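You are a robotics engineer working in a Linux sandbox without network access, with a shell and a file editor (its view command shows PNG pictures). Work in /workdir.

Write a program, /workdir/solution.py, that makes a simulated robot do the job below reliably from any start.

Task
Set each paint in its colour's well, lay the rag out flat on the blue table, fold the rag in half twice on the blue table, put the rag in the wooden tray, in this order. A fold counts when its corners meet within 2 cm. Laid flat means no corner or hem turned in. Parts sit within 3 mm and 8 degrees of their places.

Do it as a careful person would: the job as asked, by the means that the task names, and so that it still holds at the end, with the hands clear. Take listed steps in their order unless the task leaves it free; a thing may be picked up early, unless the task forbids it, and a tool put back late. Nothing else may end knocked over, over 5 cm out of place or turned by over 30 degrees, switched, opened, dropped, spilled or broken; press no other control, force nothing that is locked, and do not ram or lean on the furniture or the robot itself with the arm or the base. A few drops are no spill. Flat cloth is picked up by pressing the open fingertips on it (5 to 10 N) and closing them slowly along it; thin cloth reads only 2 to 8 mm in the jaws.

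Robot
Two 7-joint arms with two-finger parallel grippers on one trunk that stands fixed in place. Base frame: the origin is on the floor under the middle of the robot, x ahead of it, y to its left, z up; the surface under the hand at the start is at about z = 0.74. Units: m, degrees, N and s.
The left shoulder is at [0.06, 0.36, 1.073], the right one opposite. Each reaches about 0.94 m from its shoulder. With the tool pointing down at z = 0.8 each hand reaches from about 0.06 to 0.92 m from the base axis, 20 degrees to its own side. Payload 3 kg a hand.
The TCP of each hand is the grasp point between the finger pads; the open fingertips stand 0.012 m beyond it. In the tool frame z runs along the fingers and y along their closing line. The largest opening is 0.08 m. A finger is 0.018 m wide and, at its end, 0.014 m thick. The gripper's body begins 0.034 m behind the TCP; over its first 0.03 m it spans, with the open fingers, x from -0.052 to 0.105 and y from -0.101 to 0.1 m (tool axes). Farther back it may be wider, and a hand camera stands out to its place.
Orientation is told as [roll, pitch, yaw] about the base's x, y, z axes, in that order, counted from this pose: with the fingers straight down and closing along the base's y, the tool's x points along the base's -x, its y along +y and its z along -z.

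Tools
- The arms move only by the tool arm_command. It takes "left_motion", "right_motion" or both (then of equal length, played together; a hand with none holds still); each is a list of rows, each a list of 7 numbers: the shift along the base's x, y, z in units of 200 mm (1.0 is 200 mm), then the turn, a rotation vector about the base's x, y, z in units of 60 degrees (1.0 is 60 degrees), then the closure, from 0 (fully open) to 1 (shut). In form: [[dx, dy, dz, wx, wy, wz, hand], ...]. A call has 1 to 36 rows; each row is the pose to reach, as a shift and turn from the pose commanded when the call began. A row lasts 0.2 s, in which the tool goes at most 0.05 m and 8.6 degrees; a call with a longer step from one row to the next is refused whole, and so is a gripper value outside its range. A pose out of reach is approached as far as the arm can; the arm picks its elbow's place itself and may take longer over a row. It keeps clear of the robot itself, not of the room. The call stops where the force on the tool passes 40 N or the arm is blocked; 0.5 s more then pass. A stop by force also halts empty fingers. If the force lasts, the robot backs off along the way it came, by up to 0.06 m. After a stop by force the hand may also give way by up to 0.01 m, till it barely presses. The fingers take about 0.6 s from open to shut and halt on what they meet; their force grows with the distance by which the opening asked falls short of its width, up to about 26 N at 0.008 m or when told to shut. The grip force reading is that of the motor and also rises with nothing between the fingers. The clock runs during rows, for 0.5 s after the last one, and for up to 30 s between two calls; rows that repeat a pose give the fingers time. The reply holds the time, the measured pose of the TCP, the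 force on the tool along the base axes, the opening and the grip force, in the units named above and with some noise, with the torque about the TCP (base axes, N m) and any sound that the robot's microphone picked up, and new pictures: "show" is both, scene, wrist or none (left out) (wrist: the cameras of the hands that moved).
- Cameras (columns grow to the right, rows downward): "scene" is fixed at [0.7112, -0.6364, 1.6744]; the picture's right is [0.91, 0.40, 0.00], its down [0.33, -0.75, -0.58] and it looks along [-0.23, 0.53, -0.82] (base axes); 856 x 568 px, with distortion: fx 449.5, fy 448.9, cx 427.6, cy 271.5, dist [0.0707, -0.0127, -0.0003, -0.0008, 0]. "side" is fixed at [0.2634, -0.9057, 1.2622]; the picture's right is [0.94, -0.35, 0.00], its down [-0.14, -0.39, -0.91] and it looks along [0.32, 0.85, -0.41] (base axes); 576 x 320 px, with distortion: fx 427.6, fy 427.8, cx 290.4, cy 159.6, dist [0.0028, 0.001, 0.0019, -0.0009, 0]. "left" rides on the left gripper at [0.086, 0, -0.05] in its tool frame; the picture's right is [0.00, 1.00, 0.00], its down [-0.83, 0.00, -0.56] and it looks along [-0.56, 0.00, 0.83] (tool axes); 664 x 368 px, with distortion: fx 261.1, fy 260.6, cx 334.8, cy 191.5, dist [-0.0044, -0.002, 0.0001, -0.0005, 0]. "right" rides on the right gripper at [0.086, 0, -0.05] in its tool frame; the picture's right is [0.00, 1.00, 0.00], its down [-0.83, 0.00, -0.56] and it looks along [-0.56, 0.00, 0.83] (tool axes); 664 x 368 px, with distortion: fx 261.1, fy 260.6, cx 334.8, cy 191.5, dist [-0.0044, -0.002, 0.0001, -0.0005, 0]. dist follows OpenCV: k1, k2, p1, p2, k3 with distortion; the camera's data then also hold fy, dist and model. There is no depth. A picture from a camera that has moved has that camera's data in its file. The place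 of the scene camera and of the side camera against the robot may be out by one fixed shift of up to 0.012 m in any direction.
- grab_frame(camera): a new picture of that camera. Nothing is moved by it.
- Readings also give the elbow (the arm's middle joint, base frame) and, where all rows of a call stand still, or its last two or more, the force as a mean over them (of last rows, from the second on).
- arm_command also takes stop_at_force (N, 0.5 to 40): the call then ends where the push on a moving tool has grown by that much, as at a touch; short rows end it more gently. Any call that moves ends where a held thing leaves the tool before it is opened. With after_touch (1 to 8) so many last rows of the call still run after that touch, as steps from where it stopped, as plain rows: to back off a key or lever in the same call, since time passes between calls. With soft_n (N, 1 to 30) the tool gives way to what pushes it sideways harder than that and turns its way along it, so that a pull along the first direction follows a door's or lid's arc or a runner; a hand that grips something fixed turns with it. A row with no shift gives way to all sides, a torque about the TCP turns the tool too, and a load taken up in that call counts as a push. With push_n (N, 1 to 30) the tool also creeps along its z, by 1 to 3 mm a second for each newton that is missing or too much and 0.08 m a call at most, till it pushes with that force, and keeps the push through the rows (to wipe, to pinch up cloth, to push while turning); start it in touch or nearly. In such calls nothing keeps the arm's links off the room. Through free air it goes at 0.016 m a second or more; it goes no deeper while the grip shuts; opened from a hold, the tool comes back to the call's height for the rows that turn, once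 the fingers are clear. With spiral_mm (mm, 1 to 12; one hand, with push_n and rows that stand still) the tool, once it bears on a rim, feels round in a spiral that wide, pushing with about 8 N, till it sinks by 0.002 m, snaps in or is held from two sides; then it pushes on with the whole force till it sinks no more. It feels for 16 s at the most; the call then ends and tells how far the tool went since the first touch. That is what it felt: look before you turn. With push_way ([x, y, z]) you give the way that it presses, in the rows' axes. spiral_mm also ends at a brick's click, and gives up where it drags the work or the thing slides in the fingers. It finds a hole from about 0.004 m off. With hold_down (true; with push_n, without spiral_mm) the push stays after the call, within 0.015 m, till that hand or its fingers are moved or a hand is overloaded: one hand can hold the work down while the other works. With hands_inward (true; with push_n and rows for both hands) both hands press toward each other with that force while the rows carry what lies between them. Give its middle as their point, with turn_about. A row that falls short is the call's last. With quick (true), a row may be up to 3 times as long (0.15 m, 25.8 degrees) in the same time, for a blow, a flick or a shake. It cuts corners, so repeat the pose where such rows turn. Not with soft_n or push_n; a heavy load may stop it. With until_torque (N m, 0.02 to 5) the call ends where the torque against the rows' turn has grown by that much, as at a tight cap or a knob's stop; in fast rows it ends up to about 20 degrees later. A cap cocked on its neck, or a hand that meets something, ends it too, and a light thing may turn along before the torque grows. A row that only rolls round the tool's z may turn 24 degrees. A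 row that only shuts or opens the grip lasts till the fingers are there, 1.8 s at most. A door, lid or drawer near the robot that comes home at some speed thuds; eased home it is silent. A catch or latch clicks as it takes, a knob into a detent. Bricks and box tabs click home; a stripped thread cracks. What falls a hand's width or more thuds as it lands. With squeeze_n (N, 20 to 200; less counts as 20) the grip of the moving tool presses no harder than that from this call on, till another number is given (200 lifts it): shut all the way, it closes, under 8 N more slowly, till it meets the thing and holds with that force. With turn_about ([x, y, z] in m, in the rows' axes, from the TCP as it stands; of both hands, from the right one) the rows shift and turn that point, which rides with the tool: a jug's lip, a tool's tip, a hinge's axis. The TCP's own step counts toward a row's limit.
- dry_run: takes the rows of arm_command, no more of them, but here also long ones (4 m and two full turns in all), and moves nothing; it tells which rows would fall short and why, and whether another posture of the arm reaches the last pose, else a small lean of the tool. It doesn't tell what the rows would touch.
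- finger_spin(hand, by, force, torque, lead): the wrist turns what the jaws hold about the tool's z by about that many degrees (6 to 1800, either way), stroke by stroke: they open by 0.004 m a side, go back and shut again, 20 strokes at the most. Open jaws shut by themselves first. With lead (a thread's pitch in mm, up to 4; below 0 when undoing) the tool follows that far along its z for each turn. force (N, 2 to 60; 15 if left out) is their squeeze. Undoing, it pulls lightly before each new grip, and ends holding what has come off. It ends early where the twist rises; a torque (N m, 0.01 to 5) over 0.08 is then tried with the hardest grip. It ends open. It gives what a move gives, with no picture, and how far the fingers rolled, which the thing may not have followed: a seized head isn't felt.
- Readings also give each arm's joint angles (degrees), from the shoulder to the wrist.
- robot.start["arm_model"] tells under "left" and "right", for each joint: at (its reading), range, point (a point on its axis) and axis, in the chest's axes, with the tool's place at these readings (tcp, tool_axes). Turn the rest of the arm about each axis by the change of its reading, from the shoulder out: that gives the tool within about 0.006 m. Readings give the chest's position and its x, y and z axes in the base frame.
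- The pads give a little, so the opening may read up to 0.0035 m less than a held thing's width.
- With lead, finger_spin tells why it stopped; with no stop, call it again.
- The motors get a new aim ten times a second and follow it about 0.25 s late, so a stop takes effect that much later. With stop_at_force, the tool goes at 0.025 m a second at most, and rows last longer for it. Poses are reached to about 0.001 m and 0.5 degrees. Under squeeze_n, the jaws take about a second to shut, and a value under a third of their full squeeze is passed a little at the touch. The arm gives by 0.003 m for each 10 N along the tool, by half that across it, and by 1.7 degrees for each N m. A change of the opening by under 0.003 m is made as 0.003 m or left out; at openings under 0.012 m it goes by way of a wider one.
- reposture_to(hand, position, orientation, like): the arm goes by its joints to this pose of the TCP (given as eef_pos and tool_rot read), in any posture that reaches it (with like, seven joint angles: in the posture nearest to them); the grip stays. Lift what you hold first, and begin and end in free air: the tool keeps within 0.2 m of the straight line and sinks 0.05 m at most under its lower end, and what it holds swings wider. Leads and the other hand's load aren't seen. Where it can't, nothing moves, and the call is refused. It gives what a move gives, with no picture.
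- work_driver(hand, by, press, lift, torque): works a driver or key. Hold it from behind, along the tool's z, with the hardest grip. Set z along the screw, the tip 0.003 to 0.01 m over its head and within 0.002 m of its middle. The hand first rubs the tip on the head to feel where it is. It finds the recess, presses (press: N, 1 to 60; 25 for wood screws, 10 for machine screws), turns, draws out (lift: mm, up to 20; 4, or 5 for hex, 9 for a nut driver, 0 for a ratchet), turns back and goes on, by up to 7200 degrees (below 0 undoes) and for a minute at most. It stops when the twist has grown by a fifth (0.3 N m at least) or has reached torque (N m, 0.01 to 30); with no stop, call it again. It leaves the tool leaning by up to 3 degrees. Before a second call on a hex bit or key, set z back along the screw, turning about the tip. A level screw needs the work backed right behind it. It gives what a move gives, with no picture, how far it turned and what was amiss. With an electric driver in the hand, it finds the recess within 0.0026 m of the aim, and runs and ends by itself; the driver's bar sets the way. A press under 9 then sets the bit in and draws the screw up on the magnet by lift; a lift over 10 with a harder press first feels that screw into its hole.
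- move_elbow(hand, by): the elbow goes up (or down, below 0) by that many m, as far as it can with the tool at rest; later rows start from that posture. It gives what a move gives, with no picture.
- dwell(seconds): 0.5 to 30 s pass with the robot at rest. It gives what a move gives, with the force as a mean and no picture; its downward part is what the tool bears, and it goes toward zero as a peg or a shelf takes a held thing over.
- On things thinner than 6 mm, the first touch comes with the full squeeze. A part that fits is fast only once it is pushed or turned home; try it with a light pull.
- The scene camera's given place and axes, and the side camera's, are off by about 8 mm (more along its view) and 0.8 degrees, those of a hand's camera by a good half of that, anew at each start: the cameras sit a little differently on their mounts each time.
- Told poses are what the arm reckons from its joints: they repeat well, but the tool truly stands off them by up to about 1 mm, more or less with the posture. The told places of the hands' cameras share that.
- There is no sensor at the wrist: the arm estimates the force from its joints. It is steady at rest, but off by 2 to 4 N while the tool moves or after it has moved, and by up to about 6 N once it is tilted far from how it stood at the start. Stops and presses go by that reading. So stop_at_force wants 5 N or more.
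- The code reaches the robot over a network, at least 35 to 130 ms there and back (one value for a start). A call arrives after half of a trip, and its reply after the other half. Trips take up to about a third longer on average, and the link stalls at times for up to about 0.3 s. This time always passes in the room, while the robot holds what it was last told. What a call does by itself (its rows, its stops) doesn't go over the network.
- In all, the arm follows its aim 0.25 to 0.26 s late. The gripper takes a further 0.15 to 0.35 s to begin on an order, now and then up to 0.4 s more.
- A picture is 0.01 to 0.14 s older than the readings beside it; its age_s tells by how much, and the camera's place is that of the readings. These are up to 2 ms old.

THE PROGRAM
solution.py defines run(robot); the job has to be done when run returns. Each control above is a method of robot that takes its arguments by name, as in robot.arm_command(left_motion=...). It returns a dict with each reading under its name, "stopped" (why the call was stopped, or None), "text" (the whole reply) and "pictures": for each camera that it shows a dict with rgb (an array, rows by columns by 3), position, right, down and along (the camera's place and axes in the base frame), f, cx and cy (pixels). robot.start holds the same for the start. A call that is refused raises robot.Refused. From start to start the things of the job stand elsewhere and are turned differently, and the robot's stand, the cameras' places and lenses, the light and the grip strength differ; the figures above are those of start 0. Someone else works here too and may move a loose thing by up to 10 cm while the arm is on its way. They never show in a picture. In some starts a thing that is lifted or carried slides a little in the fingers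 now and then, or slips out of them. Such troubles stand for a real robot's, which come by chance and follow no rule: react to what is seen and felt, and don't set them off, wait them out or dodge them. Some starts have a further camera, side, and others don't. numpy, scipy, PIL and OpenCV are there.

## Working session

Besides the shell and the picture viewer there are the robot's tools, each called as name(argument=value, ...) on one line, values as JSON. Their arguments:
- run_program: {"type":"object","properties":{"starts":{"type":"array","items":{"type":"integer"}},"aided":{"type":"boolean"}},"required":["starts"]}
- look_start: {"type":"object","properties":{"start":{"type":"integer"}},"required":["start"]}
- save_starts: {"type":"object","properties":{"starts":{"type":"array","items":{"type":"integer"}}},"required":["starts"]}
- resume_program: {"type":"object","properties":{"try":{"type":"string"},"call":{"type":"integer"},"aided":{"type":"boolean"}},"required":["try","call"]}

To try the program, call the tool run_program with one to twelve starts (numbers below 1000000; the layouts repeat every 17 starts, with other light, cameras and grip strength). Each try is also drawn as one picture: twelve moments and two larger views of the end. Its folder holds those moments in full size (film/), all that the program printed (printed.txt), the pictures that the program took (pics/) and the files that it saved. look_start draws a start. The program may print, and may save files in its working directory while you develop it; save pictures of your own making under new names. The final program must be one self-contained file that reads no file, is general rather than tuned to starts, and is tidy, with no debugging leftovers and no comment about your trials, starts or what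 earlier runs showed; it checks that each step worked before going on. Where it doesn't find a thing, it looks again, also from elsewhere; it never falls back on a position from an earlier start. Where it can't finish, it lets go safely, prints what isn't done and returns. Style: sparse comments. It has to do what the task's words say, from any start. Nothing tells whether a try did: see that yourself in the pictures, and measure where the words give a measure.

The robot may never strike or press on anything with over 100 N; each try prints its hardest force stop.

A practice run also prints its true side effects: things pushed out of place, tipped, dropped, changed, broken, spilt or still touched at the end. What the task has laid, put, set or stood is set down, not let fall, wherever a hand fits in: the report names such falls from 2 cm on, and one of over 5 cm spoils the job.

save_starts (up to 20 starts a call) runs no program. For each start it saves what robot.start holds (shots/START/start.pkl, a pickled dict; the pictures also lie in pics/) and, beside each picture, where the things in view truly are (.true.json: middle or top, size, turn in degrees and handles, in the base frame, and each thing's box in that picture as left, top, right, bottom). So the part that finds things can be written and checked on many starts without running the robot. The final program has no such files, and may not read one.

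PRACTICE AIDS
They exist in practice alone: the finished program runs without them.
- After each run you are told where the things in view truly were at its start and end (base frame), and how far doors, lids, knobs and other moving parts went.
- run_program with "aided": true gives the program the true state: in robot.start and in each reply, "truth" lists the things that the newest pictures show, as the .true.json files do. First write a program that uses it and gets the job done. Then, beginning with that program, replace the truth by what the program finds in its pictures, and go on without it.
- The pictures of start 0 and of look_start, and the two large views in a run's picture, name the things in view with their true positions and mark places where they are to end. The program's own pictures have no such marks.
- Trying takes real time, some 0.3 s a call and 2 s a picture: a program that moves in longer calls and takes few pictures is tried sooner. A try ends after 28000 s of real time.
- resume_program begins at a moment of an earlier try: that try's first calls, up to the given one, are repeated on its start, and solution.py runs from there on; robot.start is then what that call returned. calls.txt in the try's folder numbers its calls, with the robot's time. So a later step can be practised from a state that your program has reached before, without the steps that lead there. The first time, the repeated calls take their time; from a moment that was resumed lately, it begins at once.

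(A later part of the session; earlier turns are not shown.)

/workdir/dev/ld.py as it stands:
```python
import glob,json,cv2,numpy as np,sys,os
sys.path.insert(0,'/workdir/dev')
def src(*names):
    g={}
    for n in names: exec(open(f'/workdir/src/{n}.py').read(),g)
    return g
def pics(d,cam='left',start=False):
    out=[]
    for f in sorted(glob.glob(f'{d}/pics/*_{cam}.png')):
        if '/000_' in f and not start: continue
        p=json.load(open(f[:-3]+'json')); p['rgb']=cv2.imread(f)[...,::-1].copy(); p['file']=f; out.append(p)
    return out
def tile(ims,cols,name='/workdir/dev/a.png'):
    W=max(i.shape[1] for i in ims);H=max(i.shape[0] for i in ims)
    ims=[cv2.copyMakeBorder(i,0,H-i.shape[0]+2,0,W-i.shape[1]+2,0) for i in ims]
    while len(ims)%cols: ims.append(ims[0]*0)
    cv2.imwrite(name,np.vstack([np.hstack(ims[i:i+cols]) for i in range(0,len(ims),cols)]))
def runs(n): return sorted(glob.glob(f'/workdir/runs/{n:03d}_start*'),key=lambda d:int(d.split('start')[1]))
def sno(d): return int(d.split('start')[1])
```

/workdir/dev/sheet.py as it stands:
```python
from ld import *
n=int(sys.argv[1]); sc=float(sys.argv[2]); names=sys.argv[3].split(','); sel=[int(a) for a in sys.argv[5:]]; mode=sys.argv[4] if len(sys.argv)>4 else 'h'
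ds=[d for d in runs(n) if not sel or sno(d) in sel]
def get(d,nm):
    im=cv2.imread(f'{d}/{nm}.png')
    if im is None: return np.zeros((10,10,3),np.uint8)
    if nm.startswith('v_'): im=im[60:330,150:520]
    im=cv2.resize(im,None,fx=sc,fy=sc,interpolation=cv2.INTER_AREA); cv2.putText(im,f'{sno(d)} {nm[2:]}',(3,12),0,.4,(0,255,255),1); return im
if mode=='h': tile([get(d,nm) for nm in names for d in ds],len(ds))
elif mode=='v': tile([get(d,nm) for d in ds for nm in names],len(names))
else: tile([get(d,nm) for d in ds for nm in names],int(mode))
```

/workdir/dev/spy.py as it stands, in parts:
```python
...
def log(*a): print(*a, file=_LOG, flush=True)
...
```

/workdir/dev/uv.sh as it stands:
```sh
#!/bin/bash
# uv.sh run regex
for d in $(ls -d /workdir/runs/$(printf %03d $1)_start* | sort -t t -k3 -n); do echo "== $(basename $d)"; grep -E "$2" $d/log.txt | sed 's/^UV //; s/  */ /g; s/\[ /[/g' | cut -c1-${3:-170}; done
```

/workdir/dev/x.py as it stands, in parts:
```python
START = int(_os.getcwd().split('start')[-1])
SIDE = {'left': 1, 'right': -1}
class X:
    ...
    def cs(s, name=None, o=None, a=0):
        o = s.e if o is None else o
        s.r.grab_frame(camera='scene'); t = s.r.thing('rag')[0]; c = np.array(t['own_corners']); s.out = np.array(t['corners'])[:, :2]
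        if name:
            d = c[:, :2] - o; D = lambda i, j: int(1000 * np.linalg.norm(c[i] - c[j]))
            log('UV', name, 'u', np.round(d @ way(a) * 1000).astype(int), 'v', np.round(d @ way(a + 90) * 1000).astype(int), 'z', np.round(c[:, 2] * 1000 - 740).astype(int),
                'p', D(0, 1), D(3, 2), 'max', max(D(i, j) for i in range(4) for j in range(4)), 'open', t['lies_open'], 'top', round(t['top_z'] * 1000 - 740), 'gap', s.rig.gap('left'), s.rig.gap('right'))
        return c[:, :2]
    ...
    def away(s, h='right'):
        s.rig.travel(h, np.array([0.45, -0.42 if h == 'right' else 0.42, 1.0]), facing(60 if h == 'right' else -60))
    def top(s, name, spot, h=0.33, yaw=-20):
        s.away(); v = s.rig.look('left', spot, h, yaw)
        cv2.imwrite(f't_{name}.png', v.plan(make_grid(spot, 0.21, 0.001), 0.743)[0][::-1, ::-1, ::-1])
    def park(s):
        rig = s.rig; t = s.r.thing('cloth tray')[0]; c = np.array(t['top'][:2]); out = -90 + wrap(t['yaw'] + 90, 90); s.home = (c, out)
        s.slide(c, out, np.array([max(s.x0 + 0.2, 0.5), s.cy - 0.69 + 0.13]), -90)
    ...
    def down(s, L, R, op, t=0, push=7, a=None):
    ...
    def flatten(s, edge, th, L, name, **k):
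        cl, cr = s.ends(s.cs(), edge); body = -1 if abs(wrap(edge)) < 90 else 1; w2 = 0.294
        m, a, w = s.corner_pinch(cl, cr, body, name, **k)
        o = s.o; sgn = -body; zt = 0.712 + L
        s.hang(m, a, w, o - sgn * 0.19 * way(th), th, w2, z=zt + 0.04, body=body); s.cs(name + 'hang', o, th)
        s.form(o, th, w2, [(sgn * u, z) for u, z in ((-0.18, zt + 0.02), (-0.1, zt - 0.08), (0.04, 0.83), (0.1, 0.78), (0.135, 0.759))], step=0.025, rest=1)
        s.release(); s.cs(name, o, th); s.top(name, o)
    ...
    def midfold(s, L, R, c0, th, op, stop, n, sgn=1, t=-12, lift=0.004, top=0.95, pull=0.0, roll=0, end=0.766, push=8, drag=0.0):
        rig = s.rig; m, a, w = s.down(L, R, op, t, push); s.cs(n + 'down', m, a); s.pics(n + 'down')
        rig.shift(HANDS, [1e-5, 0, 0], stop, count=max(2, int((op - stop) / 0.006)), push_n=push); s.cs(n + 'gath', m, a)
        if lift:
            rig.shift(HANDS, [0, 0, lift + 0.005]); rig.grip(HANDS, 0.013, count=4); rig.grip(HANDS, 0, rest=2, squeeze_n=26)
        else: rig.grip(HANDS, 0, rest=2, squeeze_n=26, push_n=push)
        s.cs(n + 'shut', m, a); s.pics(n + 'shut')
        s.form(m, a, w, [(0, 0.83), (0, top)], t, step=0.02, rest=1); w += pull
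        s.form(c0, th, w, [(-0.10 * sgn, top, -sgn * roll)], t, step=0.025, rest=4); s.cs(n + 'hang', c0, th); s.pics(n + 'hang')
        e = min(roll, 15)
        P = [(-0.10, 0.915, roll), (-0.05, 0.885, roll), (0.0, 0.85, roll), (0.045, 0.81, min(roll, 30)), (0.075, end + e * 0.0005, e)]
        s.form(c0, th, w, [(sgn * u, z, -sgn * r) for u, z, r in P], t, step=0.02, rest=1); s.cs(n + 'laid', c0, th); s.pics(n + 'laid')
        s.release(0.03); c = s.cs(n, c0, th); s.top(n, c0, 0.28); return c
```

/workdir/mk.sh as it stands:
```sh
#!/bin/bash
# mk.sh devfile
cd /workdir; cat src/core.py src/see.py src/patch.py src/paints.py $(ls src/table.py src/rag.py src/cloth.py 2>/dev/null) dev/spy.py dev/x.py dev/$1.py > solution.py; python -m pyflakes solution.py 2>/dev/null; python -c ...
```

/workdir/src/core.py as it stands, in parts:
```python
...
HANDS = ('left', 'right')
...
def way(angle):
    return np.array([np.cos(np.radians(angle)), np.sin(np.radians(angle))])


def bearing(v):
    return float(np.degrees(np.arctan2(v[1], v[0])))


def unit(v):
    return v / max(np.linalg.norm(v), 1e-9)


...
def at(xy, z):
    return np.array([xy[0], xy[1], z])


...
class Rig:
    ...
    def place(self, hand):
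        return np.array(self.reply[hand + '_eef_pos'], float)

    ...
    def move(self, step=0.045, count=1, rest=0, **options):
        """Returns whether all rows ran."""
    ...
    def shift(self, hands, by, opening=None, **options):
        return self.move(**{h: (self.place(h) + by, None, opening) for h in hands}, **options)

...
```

```bash
cd /workdir; dev/uv.sh 38 "^UV (F1|F2) |passed 40|blocked|other arm" 105; python dev/sheet.py 38 0.6 t_F1,t_F2 8 2>/dev/null
```

```text
== 038_start6
F1 u [-57 -16 -36 -59] v [146 -164 -172 143] z [7 7 13 9] p 313 315 max 318 open 0.51 top 36 gap 0.0298 0
F2 u [-68 -18 -68 -70] v [-58 -47 -76 -58] z [6 1 1 4] p 51 18 max 57 open 0.25 top 37 gap 0.0301 0.0301
== 038_start23
F1 u [-47 -51 -40 -34] v [161 -147 -161 141] z [1 10 3 3] p 308 302 max 322 open 0.49 top 21 gap 0.0296 0
F2 u [-62 -17 -63 -62] v [-88 -94 -61 -70] z [1 1 1 4] p 45 9 max 56 open 0.27 top 28 gap 0.0295 0.0299
== 038_start40
F1 u [-47 -52 -28 -13] v [161 -148 -168 139] z [1 6 3 8] p 308 307 max 328 open 0.53 top 25 gap 0.0299 0.
F2 u [-67 -27 -45 -92] v [-76 -72 15 16] z [1 1 1 13] p 40 48 max 110 open 0.31 top 40 gap 0.0299 0.0302
== 038_start57
F1 u [-37 -40 -20 -7] v [164 -148 -161 156] z [1 7 2 1] p 312 317 max 325 open 0.52 top 22 gap 0.0295 0.0
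F2 u [-60 -31 -67 -67] v [-61 -88 -58 -40] z [1 1 1 5] p 39 18 max 60 open 0.27 top 37 gap 0.0301 0.0298
== 038_start74
F1 u [-64 -39 -23 -59] v [153 -161 -178 131] z [3 9 3 8] p 315 311 max 334 open 0.53 top 21 gap 0.0299 0.
F2 u [-64 -13 -83 -85] v [-62 -89 64 47] z [1 1 6 12] p 57 18 max 168 open 0.32 top 39 gap 0.0297 0.0304
== 038_start91
F1 u [-45 -52 -42 -9] v [165 -148 -161 136] z [3 9 3 1] p 312 299 max 325 open 0.49 top 20 gap 0.0303 0.0
F2 u [-42 -23 -87 -74] v [-104 -63 29 27] z [1 1 2 1] p 45 13 max 140 open 0.32 top 39 gap 0.0303 0.0296
== 038_start108
F1 u [-50 -21 -3 -15] v [153 -161 -174 131] z [1 6 1 3] p 316 305 max 330 open 0.52 top 31 gap 0.0295 0.0
F2 u [-63 64 -26 -49] v [-83 -76 -50 -29] z [1 2 1 1] p 127 31 max 127 open 0.28 top 42 gap 0.0299 0.0304
== 038_start125
F1 u [-38 -38 -18 -14] v [165 -147 -163 154] z [1 7 2 1] p 312 317 max 329 open 0.52 top 23 gap 0.0296 0.
F2 u [-54 20 -41 -48] v [-78 -89 -61 -47] z [1 1 1 2] p 74 15 max 79 open 0.28 top 37 gap 0.0296 0.03
== 038_start142
F1 u [-63 -22 -18 -53] v [149 -161 -170 139] z [4 11 7 3] p 312 311 max 322 open 0.49 top 32 gap 0.0303 0
F2 u [-49 5 -38 -46] v [-77 -83 -63 -56] z [1 1 1 4] p 54 11 max 57 open 0.28 top 36 gap 0.0299 0.0296
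== 038_start159
F1 u [-51 -51 -42 -28] v [160 -146 -159 146] z [1 10 4 9] p 305 305 max 319 open 0.49 top 18 gap 0.0295 0
F2 u [-59 11 -19 -91] v [-90 -62 8 28] z [1 1 1 3] p 75 74 max 136 open 0.3 top 40 gap 0.0302 0.03
== 038_start176
F1 u [-48 -36 -21 -20] v [156 -158 -170 146] z [1 8 2 1] p 313 316 max 327 open 0.53 top 22 gap 0.0294 0.
F2 u [-47 47 -29 -37] v [-94 -100 -68 -63] z [1 1 1 2] p 94 9 max 94 open 0.29 top 42 gap 0.0297 0.0299
== 038_start193
F1 u [-37 -35 -15 -4] v [163 -148 -162 145] z [1 7 2 11] p 311 307 max 325 open 0.52 top 23 gap 0.03 0.02
F2 u [-73 7 -54 -56] v [-92 -85 -55 -63] z [1 1 1 10] p 80 12 max 80 open 0.27 top 36 gap 0.0304 0.0302
```

View /workdir/dev/a.png

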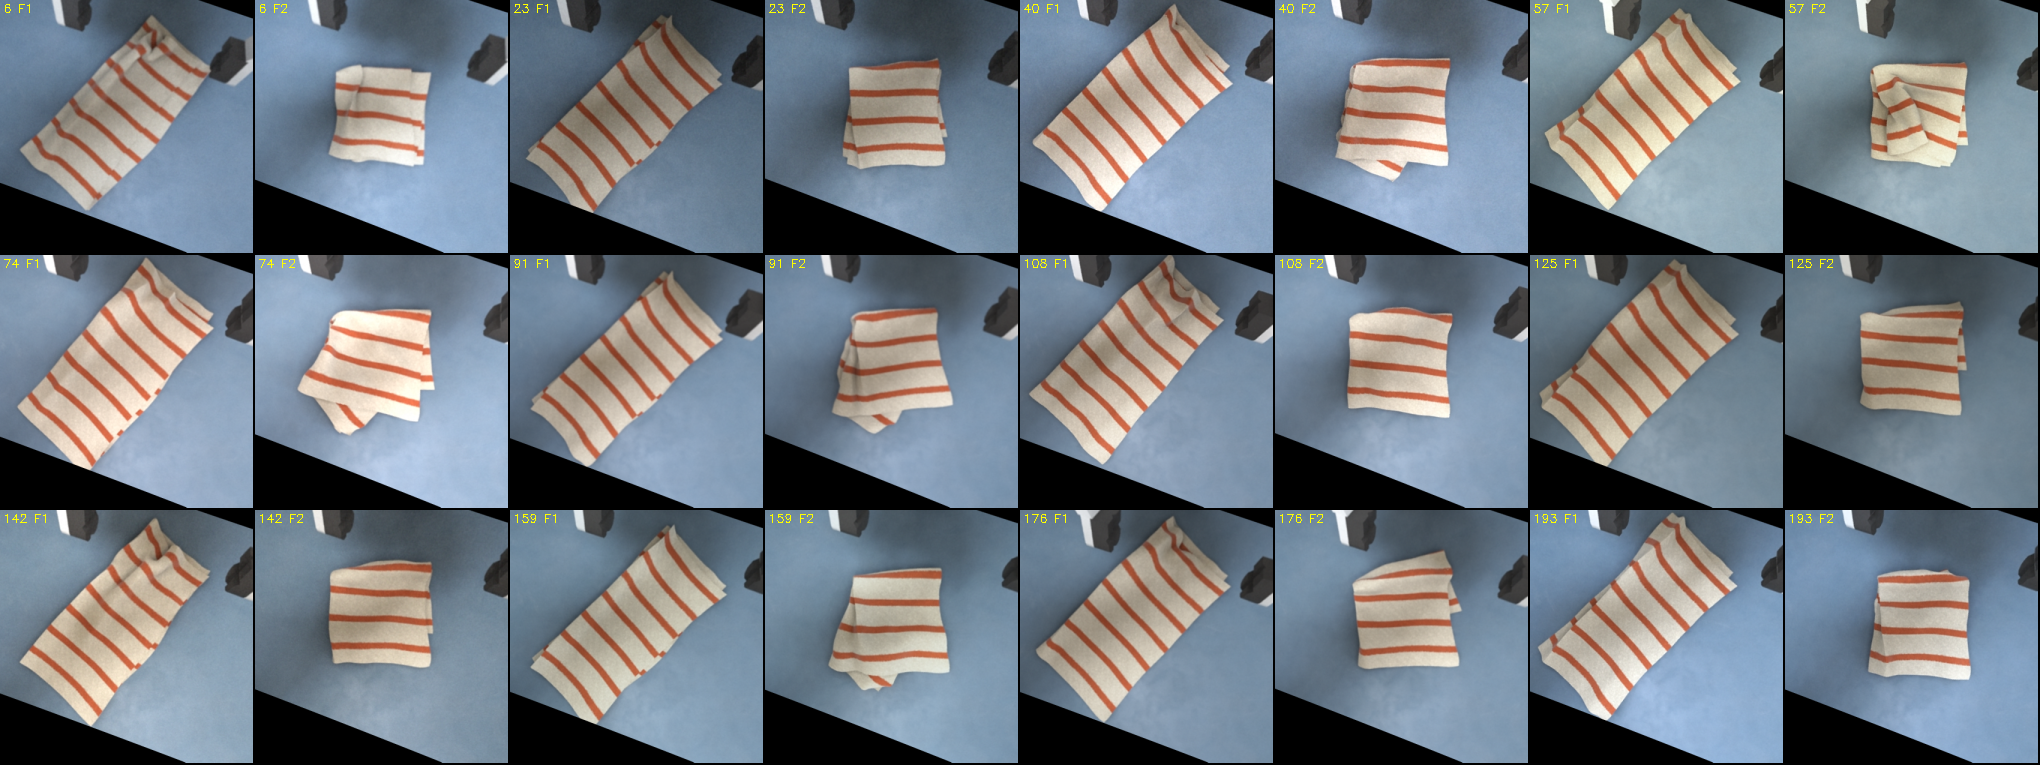

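```bash
cd /workdir
python - <<'E'
s=open('/workdir/dev/x.py').read()
s=s.replace("(-0.10 * sgn, top, -sgn * roll)","(-0.10 * sgn, top, sgn * roll)").replace("(sgn * u, z, -sgn * r)","(sgn * u, z, sgn * r)")
s=s.replace("'max', max(","'q', D(0, 3), D(1, 2), 'd', D(0, 2), D(1, 3), 'max', max(")
s+='''    def smooth(s, i, j, want, name, push=4, ins=0.02):
        rig = s.rig; c = s.cs(); L, R = c[i], c[j]; v = unit(L - R); d = np.clip(want - np.linalg.norm(L - R), 0.004, 0.04)
        s.down(L - ins * v, R + ins * v, 0.0, push=push, a=0)
        rig.move(**{h: (rig.place(h) + at(k * v * d / 2, 0), None, None) for h, k in SIDE.items()}, count=4, rest=2, push_n=push)
        s.cs(name + 'pull', s.o); rig.shift(HANDS, [0, 0, 0.06], step=0.02); s.cs(name, s.o)
'''
open('/workdir/dev/x.py','w').write(s)
E
cat > dev/q1.py <<'E'

def run(robot):
    x = X(robot); rig = x.rig; k = START // 17 % 12
    x.away('left'); x.park()
    x.flatten(0, 0, 0.32, 'A')
    x.smooth(3, 1, [0.452, 0.462, 0.456][k % 3], 'S1')
    if k % 3 == 2: x.smooth(0, 2, 0.452, 'S2')
    x.top('S', x.o)
    c = x.cs(); L, R = c[0] + 0.159 * unit(c[3] - c[0]), c[1] + 0.159 * unit(c[2] - c[1]); v = unit(L - R)
    x.midfold(L - 0.016 * v, R + 0.016 * v, x.o + [0, 0.03], 45, 0.068, 0.013, 'F1', t=0, lift=0, roll=[30, 50][k // 3 % 2], end=0.762)
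    c = x.cs(); i = np.argsort(c @ way(-45)); S = c.mean(0); u = unit(c[i[2:]].sum(0) - c[i[:2]].sum(0)); a = bearing(u); v = way(a + 90)
    W = np.sort((x.out - S) @ v)[2:].mean(); h = max(((c[0] + c[1]) / 2 - S) @ v, ((c[2] + c[3]) / 2 - S) @ v); log('W', W, h)
    op, stop, roll = [(0.06, 0.034, 45), (0.066, 0.04, 45)][k // 6]
    x.midfold(S + (W - 0.018) * v, S + (h + 0.014) * v, x.o, 0, op, stop, 'F2', roll=roll)
E
./mk.sh q1
```

```text
(no output)
```

run_program(starts=[6,23,40,57,74,91,108,125,142,159,176,193], aided=true)

```text
start 6: the program ran to its end; ended at 169 s after 112 calls; force stops 0; side effects: cloth tray was pushed out of place; picture: runs/039_start6/film.png
truly, at the start (base frame, m): enamel palette middle [0.499, 0.372, 0.745], turned 59.0 degrees; paint pan middle [0.314, 0.455, 0.751], turned -86.0 degrees; paint pan middle [0.321, 0.362, 0.751], turned -81.0 degrees; paint pan middle [0.307, 0.547, 0.751], turned -91.0 degrees; paint pan middle [0.31, 0.501, 0.751], turned -81.0 degrees; paint pan middle [0.317, 0.408, 0.751], turned -91.0 degrees; rag middle [0.467, 0.144, 0.75], its own corners [[0.326, 0.244, 0.741], [0.329, 0.07, 0.744], [0.614, 0.023, 0.741], [0.604, 0.235, 0.741]], 59% lying open; blue table top [0.595, 0.14, 0.74], turned 90.0 degrees; cloth tray top [0.512, -0.154, 0.745], turned -74.0 degrees; wooden tray middle [0.512, -0.154, 0.755], turned -74.0 degrees; grey paint tray middle [0.314, 0.455, 0.745], turned -86.0 degrees
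truly, at the end (base frame, m): enamel palette middle [0.499, 0.372, 0.745], turned 59.0 degrees; paint pan middle [0.314, 0.455, 0.751], turned -86.0 degrees; paint pan middle [0.321, 0.362, 0.751], turned -81.0 degrees; paint pan middle [0.307, 0.547, 0.751], turned -91.0 degrees; paint pan middle [0.31, 0.501, 0.751], turned -81.0 degrees; paint pan middle [0.317, 0.408, 0.751], turned -91.0 degrees; rag middle [0.614, 0.006, 0.746], its own corners [[0.53, -0.088, 0.741], [0.539, -0.043, 0.741], [0.533, -0.047, 0.742], [0.527, -0.06, 0.741]], 28% lying open; blue table top [0.595, 0.14, 0.74], turned 90.0 degrees; cloth tray top [0.5, -0.418, 0.745], turned -90.0 degrees; wooden tray middle [0.5, -0.418, 0.755], turned -90.0 degrees

start 23: the program ran to its end; ended at 167 s after 112 calls; force stops 0; side effects: cloth tray was pushed out of place; picture: runs/039_start23/film.png
truly, at the start (base frame, m): enamel palette middle [0.499, 0.372, 0.745], turned 59.0 degrees; paint pan middle [0.314, 0.455, 0.751], turned -86.0 degrees; paint pan middle [0.32, 0.362, 0.751], turned -81.0 degrees; paint pan middle [0.307, 0.548, 0.751], turned -91.0 degrees; paint pan middle [0.31, 0.501, 0.751], turned -81.0 degrees; paint pan middle [0.317, 0.409, 0.751], turned -91.0 degrees; rag middle [0.467, 0.144, 0.75], its own corners [[0.325, 0.244, 0.741], [0.329, 0.07, 0.744], [0.614, 0.023, 0.741], [0.604, 0.236, 0.741]], 59% lying open; blue table top [0.595, 0.14, 0.74], turned 90.0 degrees; cloth tray top [0.512, -0.154, 0.745], turned -74.0 degrees; wooden tray middle [0.512, -0.154, 0.755], turned -74.0 degrees; grey paint tray middle [0.314, 0.455, 0.745], turned -86.0 degrees
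truly, at the end (base frame, m): enamel palette middle [0.499, 0.372, 0.745], turned 59.0 degrees; paint pan middle [0.314, 0.455, 0.751], turned -86.0 degrees; paint pan middle [0.32, 0.362, 0.751], turned -81.0 degrees; paint pan middle [0.307, 0.548, 0.751], turned -91.0 degrees; paint pan middle [0.31, 0.501, 0.751], turned -81.0 degrees; paint pan middle [0.317, 0.409, 0.751], turned -91.0 degrees; rag middle [0.608, 0.018, 0.75], its own corners [[0.54, -0.079, 0.741], [0.545, -0.068, 0.741], [0.537, 0.024, 0.742], [0.499, 0.027, 0.751]], 31% lying open; blue table top [0.595, 0.14, 0.74], turned 90.0 degrees; cloth tray top [0.501, -0.419, 0.745], turned -90.0 degrees; wooden tray middle [0.501, -0.419, 0.755], turned -90.0 degrees

start 40: the program ran to its end; ended at 177 s after 126 calls; force stops 0; side effects: cloth tray was pushed out of place; picture: runs/039_start40/film.png
truly, at the start (base frame, m): enamel palette middle [0.499, 0.372, 0.745], turned 59.0 degrees; paint pan middle [0.314, 0.455, 0.751], turned -86.0 degrees; paint pan middle [0.32, 0.362, 0.751], turned -81.0 degrees; paint pan middle [0.307, 0.548, 0.751], turned -91.0 degrees; paint pan middle [0.31, 0.501, 0.751], turned -81.0 degrees; paint pan middle [0.317, 0.409, 0.751], turned -91.0 degrees; rag middle [0.467, 0.144, 0.75], its own corners [[0.325, 0.244, 0.741], [0.329, 0.07, 0.744], [0.614, 0.023, 0.741], [0.604, 0.236, 0.741]], 59% lying open; blue table top [0.595, 0.14, 0.74], turned 90.0 degrees; cloth tray top [0.512, -0.154, 0.745], turned -74.0 degrees; wooden tray middle [0.512, -0.154, 0.755], turned -74.0 degrees; grey paint tray middle [0.314, 0.455, 0.745], turned -86.0 degrees
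truly, at the end (base frame, m): enamel palette middle [0.499, 0.372, 0.745], turned 59.0 degrees; paint pan middle [0.314, 0.455, 0.751], turned -86.0 degrees; paint pan middle [0.32, 0.362, 0.751], turned -81.0 degrees; paint pan middle [0.307, 0.548, 0.751], turned -91.0 degrees; paint pan middle [0.31, 0.501, 0.751], turned -81.0 degrees; paint pan middle [0.317, 0.409, 0.751], turned -91.0 degrees; rag middle [0.614, 0.002, 0.746], its own corners [[0.531, -0.072, 0.741], [0.556, -0.079, 0.741], [0.527, -0.069, 0.741], [0.526, -0.053, 0.744]], 26% lying open; blue table top [0.595, 0.14, 0.74], turned 90.0 degrees; cloth tray top [0.501, -0.419, 0.745], turned -90.0 degrees; wooden tray middle [0.501, -0.419, 0.755], turned -90.0 degrees

start 57: the program ran to its end; ended at 159 s after 112 calls; force stops 0; side effects: cloth tray was pushed out of place; picture: runs/039_start57/film.png
truly, at the start (base frame, m): enamel palette middle [0.499, 0.372, 0.745], turned 59.0 degrees; paint pan middle [0.314, 0.455, 0.751], turned -86.0 degrees; paint pan middle [0.321, 0.362, 0.751], turned -81.0 degrees; paint pan middle [0.307, 0.547, 0.751], turned -91.0 degrees; paint pan middle [0.31, 0.501, 0.751], turned -81.0 degrees; paint pan middle [0.317, 0.408, 0.751], turned -91.0 degrees; rag middle [0.467, 0.144, 0.75], its own corners [[0.326, 0.244, 0.741], [0.329, 0.07, 0.744], [0.614, 0.023, 0.741], [0.604, 0.235, 0.741]], 59% lying open; blue table top [0.595, 0.14, 0.74], turned 90.0 degrees; cloth tray top [0.512, -0.154, 0.745], turned -74.0 degrees; wooden tray middle [0.512, -0.154, 0.755], turned -74.0 degrees; grey paint tray middle [0.314, 0.455, 0.745], turned -86.0 degrees
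truly, at the end (base frame, m): enamel palette middle [0.499, 0.372, 0.745], turned 59.0 degrees; paint pan middle [0.314, 0.455, 0.751], turned -86.0 degrees; paint pan middle [0.321, 0.362, 0.751], turned -81.0 degrees; paint pan middle [0.307, 0.547, 0.751], turned -91.0 degrees; paint pan middle [0.31, 0.501, 0.751], turned -81.0 degrees; paint pan middle [0.317, 0.408, 0.751], turned -91.0 degrees; rag middle [0.612, -0.002, 0.746], its own corners [[0.53, -0.061, 0.747], [0.543, -0.068, 0.741], [0.527, -0.086, 0.741], [0.527, -0.059, 0.744]], 29% lying open; blue table top [0.595, 0.14, 0.74], turned 90.0 degrees; cloth tray top [0.5, -0.418, 0.745], turned -90.0 degrees; wooden tray middle [0.5, -0.418, 0.755], turned -90.0 degrees

start 74: the program ran to its end; ended at 175 s after 112 calls; force stops 0; side effects: cloth tray was pushed out of place; picture: runs/039_start74/film.png
truly, at the start (base frame, m): enamel palette middle [0.499, 0.372, 0.745], turned 59.0 degrees; paint pan middle [0.314, 0.455, 0.751], turned -86.0 degrees; paint pan middle [0.321, 0.362, 0.751], turned -81.0 degrees; paint pan middle [0.307, 0.547, 0.751], turned -91.0 degrees; paint pan middle [0.31, 0.501, 0.751], turned -81.0 degrees; paint pan middle [0.317, 0.408, 0.751], turned -91.0 degrees; rag middle [0.467, 0.144, 0.75], its own corners [[0.326, 0.244, 0.741], [0.329, 0.07, 0.744], [0.614, 0.023, 0.741], [0.604, 0.235, 0.741]], 59% lying open; blue table top [0.595, 0.14, 0.74], turned 90.0 degrees; cloth tray top [0.512, -0.154, 0.745], turned -74.0 degrees; wooden tray middle [0.512, -0.154, 0.755], turned -74.0 degrees; grey paint tray middle [0.314, 0.455, 0.745], turned -86.0 degrees
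truly, at the end (base frame, m): enamel palette middle [0.499, 0.372, 0.745], turned 59.0 degrees; paint pan middle [0.314, 0.455, 0.751], turned -86.0 degrees; paint pan middle [0.321, 0.362, 0.751], turned -81.0 degrees; paint pan middle [0.307, 0.547, 0.751], turned -91.0 degrees; paint pan middle [0.31, 0.501, 0.751], turned -81.0 degrees; paint pan middle [0.317, 0.408, 0.751], turned -91.0 degrees; rag middle [0.612, -0.005, 0.745], its own corners [[0.536, -0.099, 0.741], [0.559, -0.095, 0.741], [0.527, -0.056, 0.741], [0.528, -0.073, 0.743]], 29% lying open; blue table top [0.595, 0.14, 0.74], turned 90.0 degrees; cloth tray top [0.5, -0.418, 0.745], turned -90.0 degrees; wooden tray middle [0.5, -0.418, 0.755], turned -90.0 degrees

start 91: the program ran to its end; ended at 185 s after 126 calls; force stops 0; side effects: cloth tray was pushed out of place; picture: runs/039_start91/film.png
truly, at the start (base frame, m): enamel palette middle [0.499, 0.372, 0.745], turned 59.0 degrees; paint pan middle [0.314, 0.455, 0.751], turned -86.0 degrees; paint pan middle [0.32, 0.362, 0.751], turned -81.0 degrees; paint pan middle [0.307, 0.548, 0.751], turned -91.0 degrees; paint pan middle [0.31, 0.501, 0.751], turned -81.0 degrees; paint pan middle [0.317, 0.409, 0.751], turned -91.0 degrees; rag middle [0.467, 0.144, 0.75], its own corners [[0.325, 0.244, 0.741], [0.329, 0.07, 0.744], [0.614, 0.023, 0.741], [0.604, 0.236, 0.741]], 59% lying open; blue table top [0.595, 0.14, 0.74], turned 90.0 degrees; cloth tray top [0.512, -0.154, 0.745], turned -74.0 degrees; wooden tray middle [0.512, -0.154, 0.755], turned -74.0 degrees; grey paint tray middle [0.314, 0.455, 0.745], turned -86.0 degrees
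truly, at the end (base frame, m): enamel palette middle [0.499, 0.372, 0.745], turned 59.0 degrees; paint pan middle [0.314, 0.455, 0.751], turned -86.0 degrees; paint pan middle [0.32, 0.362, 0.751], turned -81.0 degrees; paint pan middle [0.307, 0.548, 0.751], turned -91.0 degrees; paint pan middle [0.31, 0.501, 0.751], turned -81.0 degrees; paint pan middle [0.317, 0.409, 0.751], turned -91.0 degrees; rag middle [0.612, -0.001, 0.745], its own corners [[0.534, -0.076, 0.747], [0.555, -0.068, 0.741], [0.528, -0.075, 0.741], [0.533, -0.082, 0.748]], 28% lying open; blue table top [0.595, 0.14, 0.74], turned 90.0 degrees; cloth tray top [0.5, -0.418, 0.745], turned -90.0 degrees; wooden tray middle [0.5, -0.418, 0.755], turned -90.0 degrees

start 108: the program ran to its end; ended at 183 s after 112 calls; force stops 0; side effects: cloth tray was pushed out of place; picture: runs/039_start108/film.png
truly, at the start (base frame, m): enamel palette middle [0.499, 0.372, 0.745], turned 59.0 degrees; paint pan middle [0.314, 0.455, 0.751], turned -86.0 degrees; paint pan middle [0.32, 0.362, 0.751], turned -81.0 degrees; paint pan middle [0.307, 0.548, 0.751], turned -91.0 degrees; paint pan middle [0.31, 0.501, 0.751], turned -81.0 degrees; paint pan middle [0.317, 0.409, 0.751], turned -91.0 degrees; rag middle [0.467, 0.144, 0.75], its own corners [[0.325, 0.244, 0.741], [0.329, 0.07, 0.744], [0.614, 0.023, 0.741], [0.604, 0.236, 0.741]], 59% lying open; blue table top [0.595, 0.14, 0.74], turned 90.0 degrees; cloth tray top [0.512, -0.154, 0.745], turned -74.0 degrees; wooden tray middle [0.512, -0.154, 0.755], turned -74.0 degrees; grey paint tray middle [0.314, 0.455, 0.745], turned -86.0 degrees
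truly, at the end (base frame, m): enamel palette middle [0.499, 0.372, 0.745], turned 59.0 degrees; paint pan middle [0.314, 0.455, 0.751], turned -86.0 degrees; paint pan middle [0.32, 0.362, 0.751], turned -81.0 degrees; paint pan middle [0.307, 0.548, 0.751], turned -91.0 degrees; paint pan middle [0.31, 0.501, 0.751], turned -81.0 degrees; paint pan middle [0.317, 0.409, 0.751], turned -91.0 degrees; rag middle [0.615, 0.007, 0.749], its own corners [[0.528, -0.064, 0.743], [0.574, -0.058, 0.741], [0.528, -0.066, 0.741], [0.527, -0.046, 0.744]], 24% lying open; blue table top [0.595, 0.14, 0.74], turned 90.0 degrees; cloth tray top [0.5, -0.418, 0.745], turned -90.0 degrees; wooden tray middle [0.5, -0.418, 0.755], turned -90.0 degrees

start 125: the program ran to its end; ended at 166 s after 112 calls; force stops 0; side effects: cloth tray was pushed out of place; picture: runs/039_start125/film.png
truly, at the start (base frame, m): enamel palette middle [0.499, 0.372, 0.745], turned 59.0 degrees; paint pan middle [0.314, 0.455, 0.751], turned -86.0 degrees; paint pan middle [0.32, 0.362, 0.751], turned -81.0 degrees; paint pan middle [0.307, 0.548, 0.751], turned -91.0 degrees; paint pan middle [0.31, 0.501, 0.751], turned -81.0 degrees; paint pan middle [0.317, 0.409, 0.751], turned -91.0 degrees; rag middle [0.467, 0.144, 0.75], its own corners [[0.325, 0.244, 0.741], [0.329, 0.07, 0.744], [0.614, 0.023, 0.741], [0.604, 0.236, 0.741]], 59% lying open; blue table top [0.595, 0.14, 0.74], turned 90.0 degrees; cloth tray top [0.512, -0.154, 0.745], turned -74.0 degrees; wooden tray middle [0.512, -0.154, 0.755], turned -74.0 degrees; grey paint tray middle [0.314, 0.455, 0.745], turned -86.0 degrees
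truly, at the end (base frame, m): enamel palette middle [0.499, 0.372, 0.745], turned 59.0 degrees; paint pan middle [0.314, 0.455, 0.751], turned -86.0 degrees; paint pan middle [0.32, 0.362, 0.751], turned -81.0 degrees; paint pan middle [0.307, 0.548, 0.751], turned -91.0 degrees; paint pan middle [0.31, 0.501, 0.751], turned -81.0 degrees; paint pan middle [0.317, 0.409, 0.751], turned -91.0 degrees; rag middle [0.622, -0.001, 0.747], its own corners [[0.539, -0.036, 0.748], [0.56, -0.091, 0.741], [0.526, -0.058, 0.741], [0.528, -0.038, 0.75]], 27% lying open; blue table top [0.595, 0.14, 0.74], turned 90.0 degrees; cloth tray top [0.5, -0.418, 0.745], turned -90.0 degrees; wooden tray middle [0.5, -0.418, 0.755], turned -90.0 degrees

start 142: the program ran to its end; ended at 181 s after 126 calls; force stops 0; side effects: cloth tray was pushed out of place; picture: runs/039_start142/film.png
truly, at the start (base frame, m): enamel palette middle [0.499, 0.372, 0.745], turned 59.0 degrees; paint pan middle [0.314, 0.455, 0.751], turned -86.0 degrees; paint pan middle [0.32, 0.362, 0.751], turned -81.0 degrees; paint pan middle [0.307, 0.548, 0.751], turned -91.0 degrees; paint pan middle [0.31, 0.501, 0.751], turned -81.0 degrees; paint pan middle [0.317, 0.409, 0.751], turned -91.0 degrees; rag middle [0.467, 0.144, 0.75], its own corners [[0.325, 0.244, 0.741], [0.329, 0.07, 0.744], [0.614, 0.023, 0.741], [0.604, 0.236, 0.741]], 59% lying open; blue table top [0.595, 0.14, 0.74], turned 90.0 degrees; cloth tray top [0.512, -0.154, 0.745], turned -74.0 degrees; wooden tray middle [0.512, -0.154, 0.755], turned -74.0 degrees; grey paint tray middle [0.314, 0.455, 0.745], turned -86.0 degrees
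truly, at the end (base frame, m): enamel palette middle [0.499, 0.372, 0.745], turned 59.0 degrees; paint pan middle [0.314, 0.455, 0.751], turned -86.0 degrees; paint pan middle [0.32, 0.362, 0.751], turned -81.0 degrees; paint pan middle [0.307, 0.548, 0.751], turned -91.0 degrees; paint pan middle [0.31, 0.501, 0.751], turned -81.0 degrees; paint pan middle [0.317, 0.409, 0.751], turned -91.0 degrees; rag middle [0.616, -0.003, 0.746], its own corners [[0.534, -0.064, 0.745], [0.579, -0.068, 0.741], [0.532, -0.089, 0.741], [0.53, -0.068, 0.742]], 29% lying open; blue table top [0.595, 0.14, 0.74], turned 90.0 degrees; cloth tray top [0.5, -0.419, 0.745], turned -90.0 degrees; wooden tray middle [0.5, -0.419, 0.755], turned -90.0 degrees

start 159: the program ran to its end; ended at 167 s after 112 calls; force stops 0; side effects: cloth tray was pushed out of place; picture: runs/039_start159/film.png
truly, at the start (base frame, m): enamel palette middle [0.499, 0.372, 0.745], turned 59.0 degrees; paint pan middle [0.314, 0.455, 0.751], turned -86.0 degrees; paint pan middle [0.32, 0.362, 0.751], turned -81.0 degrees; paint pan middle [0.307, 0.548, 0.751], turned -91.0 degrees; paint pan middle [0.31, 0.501, 0.751], turned -81.0 degrees; paint pan middle [0.317, 0.409, 0.751], turned -91.0 degrees; rag middle [0.467, 0.144, 0.75], its own corners [[0.325, 0.244, 0.741], [0.329, 0.07, 0.744], [0.614, 0.023, 0.741], [0.604, 0.236, 0.741]], 59% lying open; blue table top [0.595, 0.14, 0.74], turned 90.0 degrees; cloth tray top [0.512, -0.154, 0.745], turned -74.0 degrees; wooden tray middle [0.512, -0.154, 0.755], turned -74.0 degrees; grey paint tray middle [0.314, 0.455, 0.745], turned -86.0 degrees
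truly, at the end (base frame, m): enamel palette middle [0.499, 0.372, 0.745], turned 59.0 degrees; paint pan middle [0.314, 0.455, 0.751], turned -86.0 degrees; paint pan middle [0.32, 0.362, 0.751], turned -81.0 degrees; paint pan middle [0.307, 0.548, 0.751], turned -91.0 degrees; paint pan middle [0.31, 0.501, 0.751], turned -81.0 degrees; paint pan middle [0.317, 0.409, 0.751], turned -91.0 degrees; rag middle [0.62, 0.012, 0.746], its own corners [[0.536, -0.06, 0.744], [0.558, -0.058, 0.741], [0.534, -0.052, 0.741], [0.531, -0.057, 0.743]], 27% lying open; blue table top [0.595, 0.14, 0.74], turned 90.0 degrees; cloth tray top [0.5, -0.418, 0.745], turned -90.0 degrees; wooden tray middle [0.5, -0.418, 0.755], turned -90.0 degrees

start 176: the program ran to its end; ended at 170 s after 112 calls; force stops 0; side effects: cloth tray was pushed out of place; picture: runs/039_start176/film.png
truly, at the start (base frame, m): enamel palette middle [0.499, 0.372, 0.745], turned 59.0 degrees; paint pan middle [0.314, 0.455, 0.751], turned -86.0 degrees; paint pan middle [0.321, 0.362, 0.751], turned -81.0 degrees; paint pan middle [0.307, 0.547, 0.751], turned -91.0 degrees; paint pan middle [0.31, 0.501, 0.751], turned -81.0 degrees; paint pan middle [0.317, 0.408, 0.751], turned -91.0 degrees; rag middle [0.467, 0.144, 0.75], its own corners [[0.326, 0.244, 0.741], [0.329, 0.07, 0.744], [0.614, 0.023, 0.741], [0.604, 0.235, 0.741]], 59% lying open; blue table top [0.595, 0.14, 0.74], turned 90.0 degrees; cloth tray top [0.512, -0.154, 0.745], turned -74.0 degrees; wooden tray middle [0.512, -0.154, 0.755], turned -74.0 degrees; grey paint tray middle [0.314, 0.455, 0.745], turned -86.0 degrees
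truly, at the end (base frame, m): enamel palette middle [0.499, 0.372, 0.745], turned 59.0 degrees; paint pan middle [0.314, 0.455, 0.751], turned -86.0 degrees; paint pan middle [0.321, 0.362, 0.751], turned -81.0 degrees; paint pan middle [0.307, 0.547, 0.751], turned -91.0 degrees; paint pan middle [0.31, 0.501, 0.751], turned -81.0 degrees; paint pan middle [0.317, 0.408, 0.751], turned -91.0 degrees; rag middle [0.612, 0.006, 0.747], its own corners [[0.509, -0.041, 0.741], [0.562, -0.086, 0.741], [0.544, -0.079, 0.741], [0.513, -0.027, 0.741]], 29% lying open; blue table top [0.595, 0.14, 0.74], turned 90.0 degrees; cloth tray top [0.501, -0.418, 0.745], turned -90.0 degrees; wooden tray middle [0.501, -0.418, 0.755], turned -90.0 degrees

start 193: the program ran to its end; ended at 186 s after 126 calls; force stops 0; side effects: cloth tray was pushed out of place; picture: runs/039_start193/film.png
truly, at the start (base frame, m): enamel palette middle [0.499, 0.372, 0.745], turned 59.0 degrees; paint pan middle [0.314, 0.455, 0.751], turned -86.0 degrees; paint pan middle [0.32, 0.362, 0.751], turned -81.0 degrees; paint pan middle [0.307, 0.548, 0.751], turned -91.0 degrees; paint pan middle [0.31, 0.501, 0.751], turned -81.0 degrees; paint pan middle [0.317, 0.409, 0.751], turned -91.0 degrees; rag middle [0.467, 0.144, 0.75], its own corners [[0.325, 0.244, 0.741], [0.329, 0.07, 0.744], [0.614, 0.023, 0.741], [0.604, 0.236, 0.741]], 59% lying open; blue table top [0.595, 0.14, 0.74], turned 90.0 degrees; cloth tray top [0.512, -0.154, 0.745], turned -74.0 degrees; wooden tray middle [0.512, -0.154, 0.755], turned -74.0 degrees; grey paint tray middle [0.314, 0.455, 0.745], turned -86.0 degrees
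truly, at the end (base frame, m): enamel palette middle [0.499, 0.372, 0.745], turned 59.0 degrees; paint pan middle [0.314, 0.455, 0.751], turned -86.0 degrees; paint pan middle [0.32, 0.362, 0.751], turned -81.0 degrees; paint pan middle [0.307, 0.548, 0.751], turned -91.0 degrees; paint pan middle [0.31, 0.501, 0.751], turned -81.0 degrees; paint pan middle [0.317, 0.409, 0.751], turned -91.0 degrees; rag middle [0.614, -0.006, 0.746], its own corners [[0.538, -0.07, 0.751], [0.583, -0.069, 0.741], [0.537, -0.092, 0.741], [0.531, -0.073, 0.751]], 28% lying open; blue table top [0.595, 0.14, 0.74], turned 90.0 degrees; cloth tray top [0.5, -0.419, 0.745], turned -90.0 degrees; wooden tray middle [0.5, -0.419, 0.755], turned -90.0 degrees
```

```bash
cd /workdir; dev/uv.sh 39 "^UV (S1|S2|F1|F2) |passed 40|blocked|other arm" 125; python dev/sheet.py 39 0.5 t_S,t_F1,t_F2 9 2>/dev/null
```

```text
== 039_start6
S1 u [-139 -153 157 176] v [174 -140 -152 165] z [1 4 2 1] p 314 317 q 315 310 d 440 448 max 448 open 1.0 top 11 gap 0.0 0.0
F1 u [-56 -49 -40 -30] v [165 -153 -153 165] z [1 6 1 1] p 317 318 q 26 11 d 317 318 max 318 open 0.48 top 29 gap 0.0294 0.03
F2 u [-70 -61 -67 -73] v [-88 -43 -47 -60] z [1 1 2 1] p 45 14 q 28 7 d 41 20 max 45 open 0.28 top 34 gap 0.0304 0.0301
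== 039_start23
S1 u [-140 -157 153 167] v [166 -148 -145 164] z [1 4 1 1] p 314 309 q 307 310 d 427 449 max 449 open 0.96 top 9 gap 0.0 0.0
F1 u [-52 -22 -35 -33] v [148 -145 -160 156] z [2 5 12 9] p 295 316 q 21 21 d 308 301 max 316 open 0.48 top 35 gap 0.0305 0.0
F2 u [-60 -55 -63 -101] v [-79 -68 24 27] z [1 1 2 11] p 12 39 q 114 92 d 103 106 max 114 open 0.31 top 30 gap 0.0301 0.0298
== 039_start40
S1 u [-146 -156 157 169] v [171 -146 -151 167] z [1 4 1 6] p 317 318 q 315 313 d 442 451 max 451 open 0.99 top 9 gap 0.0 0.0
S2 u [-147 -155 162 169] v [173 -147 -153 167] z [1 4 1 6] p 320 320 q 316 317 d 449 451 max 451 open 1.0 top 7 gap 0.0 0.0
F1 u [-54 -52 -45 -46] v [161 -160 -162 159] z [1 7 2 1] p 320 321 q 8 9 d 322 319 max 322 open 0.49 top 27 gap 0.0299 0.0294
F2 u [-69 -44 -73 -74] v [-72 -79 -69 -53] z [1 1 1 4] p 25 16 q 19 30 d 4 39 max 39 open 0.26 top 29 gap 0.0304 0.0299
== 039_start57
S1 u [-138 -146 159 170] v [169 -143 -137 158] z [1 4 2 17] p 312 295 q 308 305 d 426 436 max 436 open 0.96 top 17 gap 0.0 0.
F1 u [-51 -24 -43 -37] v [151 -141 -159 143] z [1 6 14 1] p 294 302 q 16 27 d 310 284 max 310 open 0.5 top 28 gap 0.0295 0.02
F2 u [-70 -57 -73 -73] v [-61 -68 -86 -59] z [7 1 1 4] p 15 27 q 4 24 d 25 18 max 27 open 0.29 top 29 gap 0.0301 0.0301
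== 039_start74
S1 u [-133 -145 164 177] v [175 -137 -138 176] z [1 4 2 1] p 312 314 q 310 309 d 431 449 max 449 open 0.96 top 11 gap 0.0 0.0
F1 u [-51 -71 -37 -41] v [165 -154 -160 157] z [2 4 1 1] p 320 316 q 13 34 d 325 312 max 325 open 0.53 top 26 gap 0.0301 0.02
F2 u [-64 -41 -73 -72] v [-99 -95 -56 -73] z [1 1 1 3] p 23 17 q 27 50 d 43 38 max 50 open 0.29 top 23 gap 0.0301 0.0304
== 039_start91
S1 u [-137 -153 156 176] v [175 -138 -147 165] z [1 4 2 1] p 313 312 q 313 309 d 435 447 max 447 open 0.99 top 11 gap 0.0 0.0
S2 u [-141 -153 164 176] v [180 -139 -151 163] z [1 4 1 1] p 319 314 q 317 317 d 450 446 max 450 open 1.0 top 7 gap 0.0 0.0
F1 u [-45 -52 -48 -72] v [164 -156 -173 143] z [1 10 7 6] p 320 316 q 34 16 d 336 299 max 336 open 0.55 top 17 gap 0.0299 0.0
F2 u [-66 -45 -72 -67] v [-76 -68 -75 -82] z [7 1 1 8] p 23 11 q 6 27 d 8 27 max 27 open 0.28 top 29 gap 0.0298 0.0301
== 039_start108
S1 u [-141 -153 158 175] v [174 -142 -152 165] z [1 4 2 1] p 316 317 q 316 311 d 442 449 max 449 open 1.0 top 11 gap 0.0 0.0
F1 u [-52 -50 -47 -46] v [159 -159 -162 158] z [2 8 4 1] p 318 319 q 5 5 d 321 316 max 321 open 0.48 top 19 gap 0.0295 0.0304
F2 u [-72 -26 -72 -73] v [-64 -58 -66 -46] z [3 1 1 4] p 46 20 q 18 46 d 2 48 max 48 open 0.24 top 35 gap 0.0304 0.0301
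== 039_start125
S1 u [-129 -147 162 181] v [176 -137 -143 171] z [1 4 2 1] p 313 314 q 310 309 d 431 449 max 449 open 0.96 top 10 gap 0.0 0.0
F1 u [-49 -72 -38 -45] v [176 -143 -160 158] z [1 3 2 3] p 319 317 q 18 37 d 336 301 max 336 open 0.52 top 19 gap 0.03 0.0296
F2 u [-61 -40 -74 -72] v [-36 -91 -58 -38] z [8 1 1 10] p 59 22 q 11 47 d 26 62 max 62 open 0.27 top 40 gap 0.0296 0.03
== 039_start142
S1 u [-142 -154 156 173] v [170 -143 -151 166] z [1 4 2 2] p 313 317 q 315 310 d 438 449 max 449 open 0.99 top 10 gap 0.0 0.0
S2 u [-144 -152 165 172] v [174 -144 -154 165] z [1 4 1 2] p 318 319 q 316 317 d 450 447 max 450 open 1.0 top 7 gap 0.0 0.0
F1 u [-45 -50 -47 -69] v [161 -158 -175 144] z [1 9 7 10] p 319 319 q 30 17 d 335 302 max 335 open 0.55 top 16 gap 0.0303 0.0
F2 u [-66 -21 -68 -70] v [-64 -68 -89 -68] z [5 1 1 2] p 45 21 q 6 51 d 25 49 max 51 open 0.29 top 27 gap 0.0299 0.0306
== 039_start159
S1 u [-148 -157 158 166] v [169 -148 -151 164] z [1 5 2 7] p 317 315 q 314 315 d 442 449 max 449 open 0.99 top 9 gap 0.0 0.0
F1 u [-52 -50 -43 -64] v [158 -159 -166 148] z [1 9 4 1] p 316 315 q 15 11 d 323 307 max 323 open 0.52 top 26 gap 0.0297 0.03
F2 u [-64 -42 -66 -69] v [-60 -58 -52 -57] z [4 1 1 3] p 22 6 q 5 24 d 8 27 max 27 open 0.27 top 33 gap 0.0302 0.0297
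== 039_start176
S1 u [-148 -164 148 161] v [161 -153 -151 162] z [1 4 2 1] p 314 313 q 309 312 d 430 452 max 452 open 0.96 top 10 gap 0.0 0.0
F1 u [-53 -49 -45 -48] v [159 -161 -161 158] z [3 7 3 1] p 319 319 q 5 5 d 320 318 max 320 open 0.49 top 29 gap 0.0297 0.0304
F2 u [-91 -38 -56 -87] v [-41 -86 -79 -27] z [1 1 1 1] p 69 60 q 14 19 d 51 76 max 76 open 0.29 top 33 gap 0.0299 0.0294
== 039_start193
S1 u [-141 -153 156 174] v [171 -143 -151 167] z [1 4 2 1] p 314 318 q 315 309 d 438 450 max 450 open 0.99 top 11 gap 0.0 0.0
S2 u [-143 -152 165 174] v [174 -144 -154 166] z [1 4 1 1] p 318 320 q 317 317 d 449 449 max 449 open 1.0 top 7 gap 0.0 0.0
F1 u [-45 -49 -46 -71] v [164 -157 -173 146] z [1 10 6 12] p 321 319 q 33 17 d 337 303 max 337 open 0.56 top 17 gap 0.0296 0.
F2 u [-62 -17 -63 -69] v [-70 -69 -92 -73] z [11 1 1 11] p 46 22 q 7 51 d 24 53 max 53 open 0.28 top 26 gap 0.0302 0.0304
```

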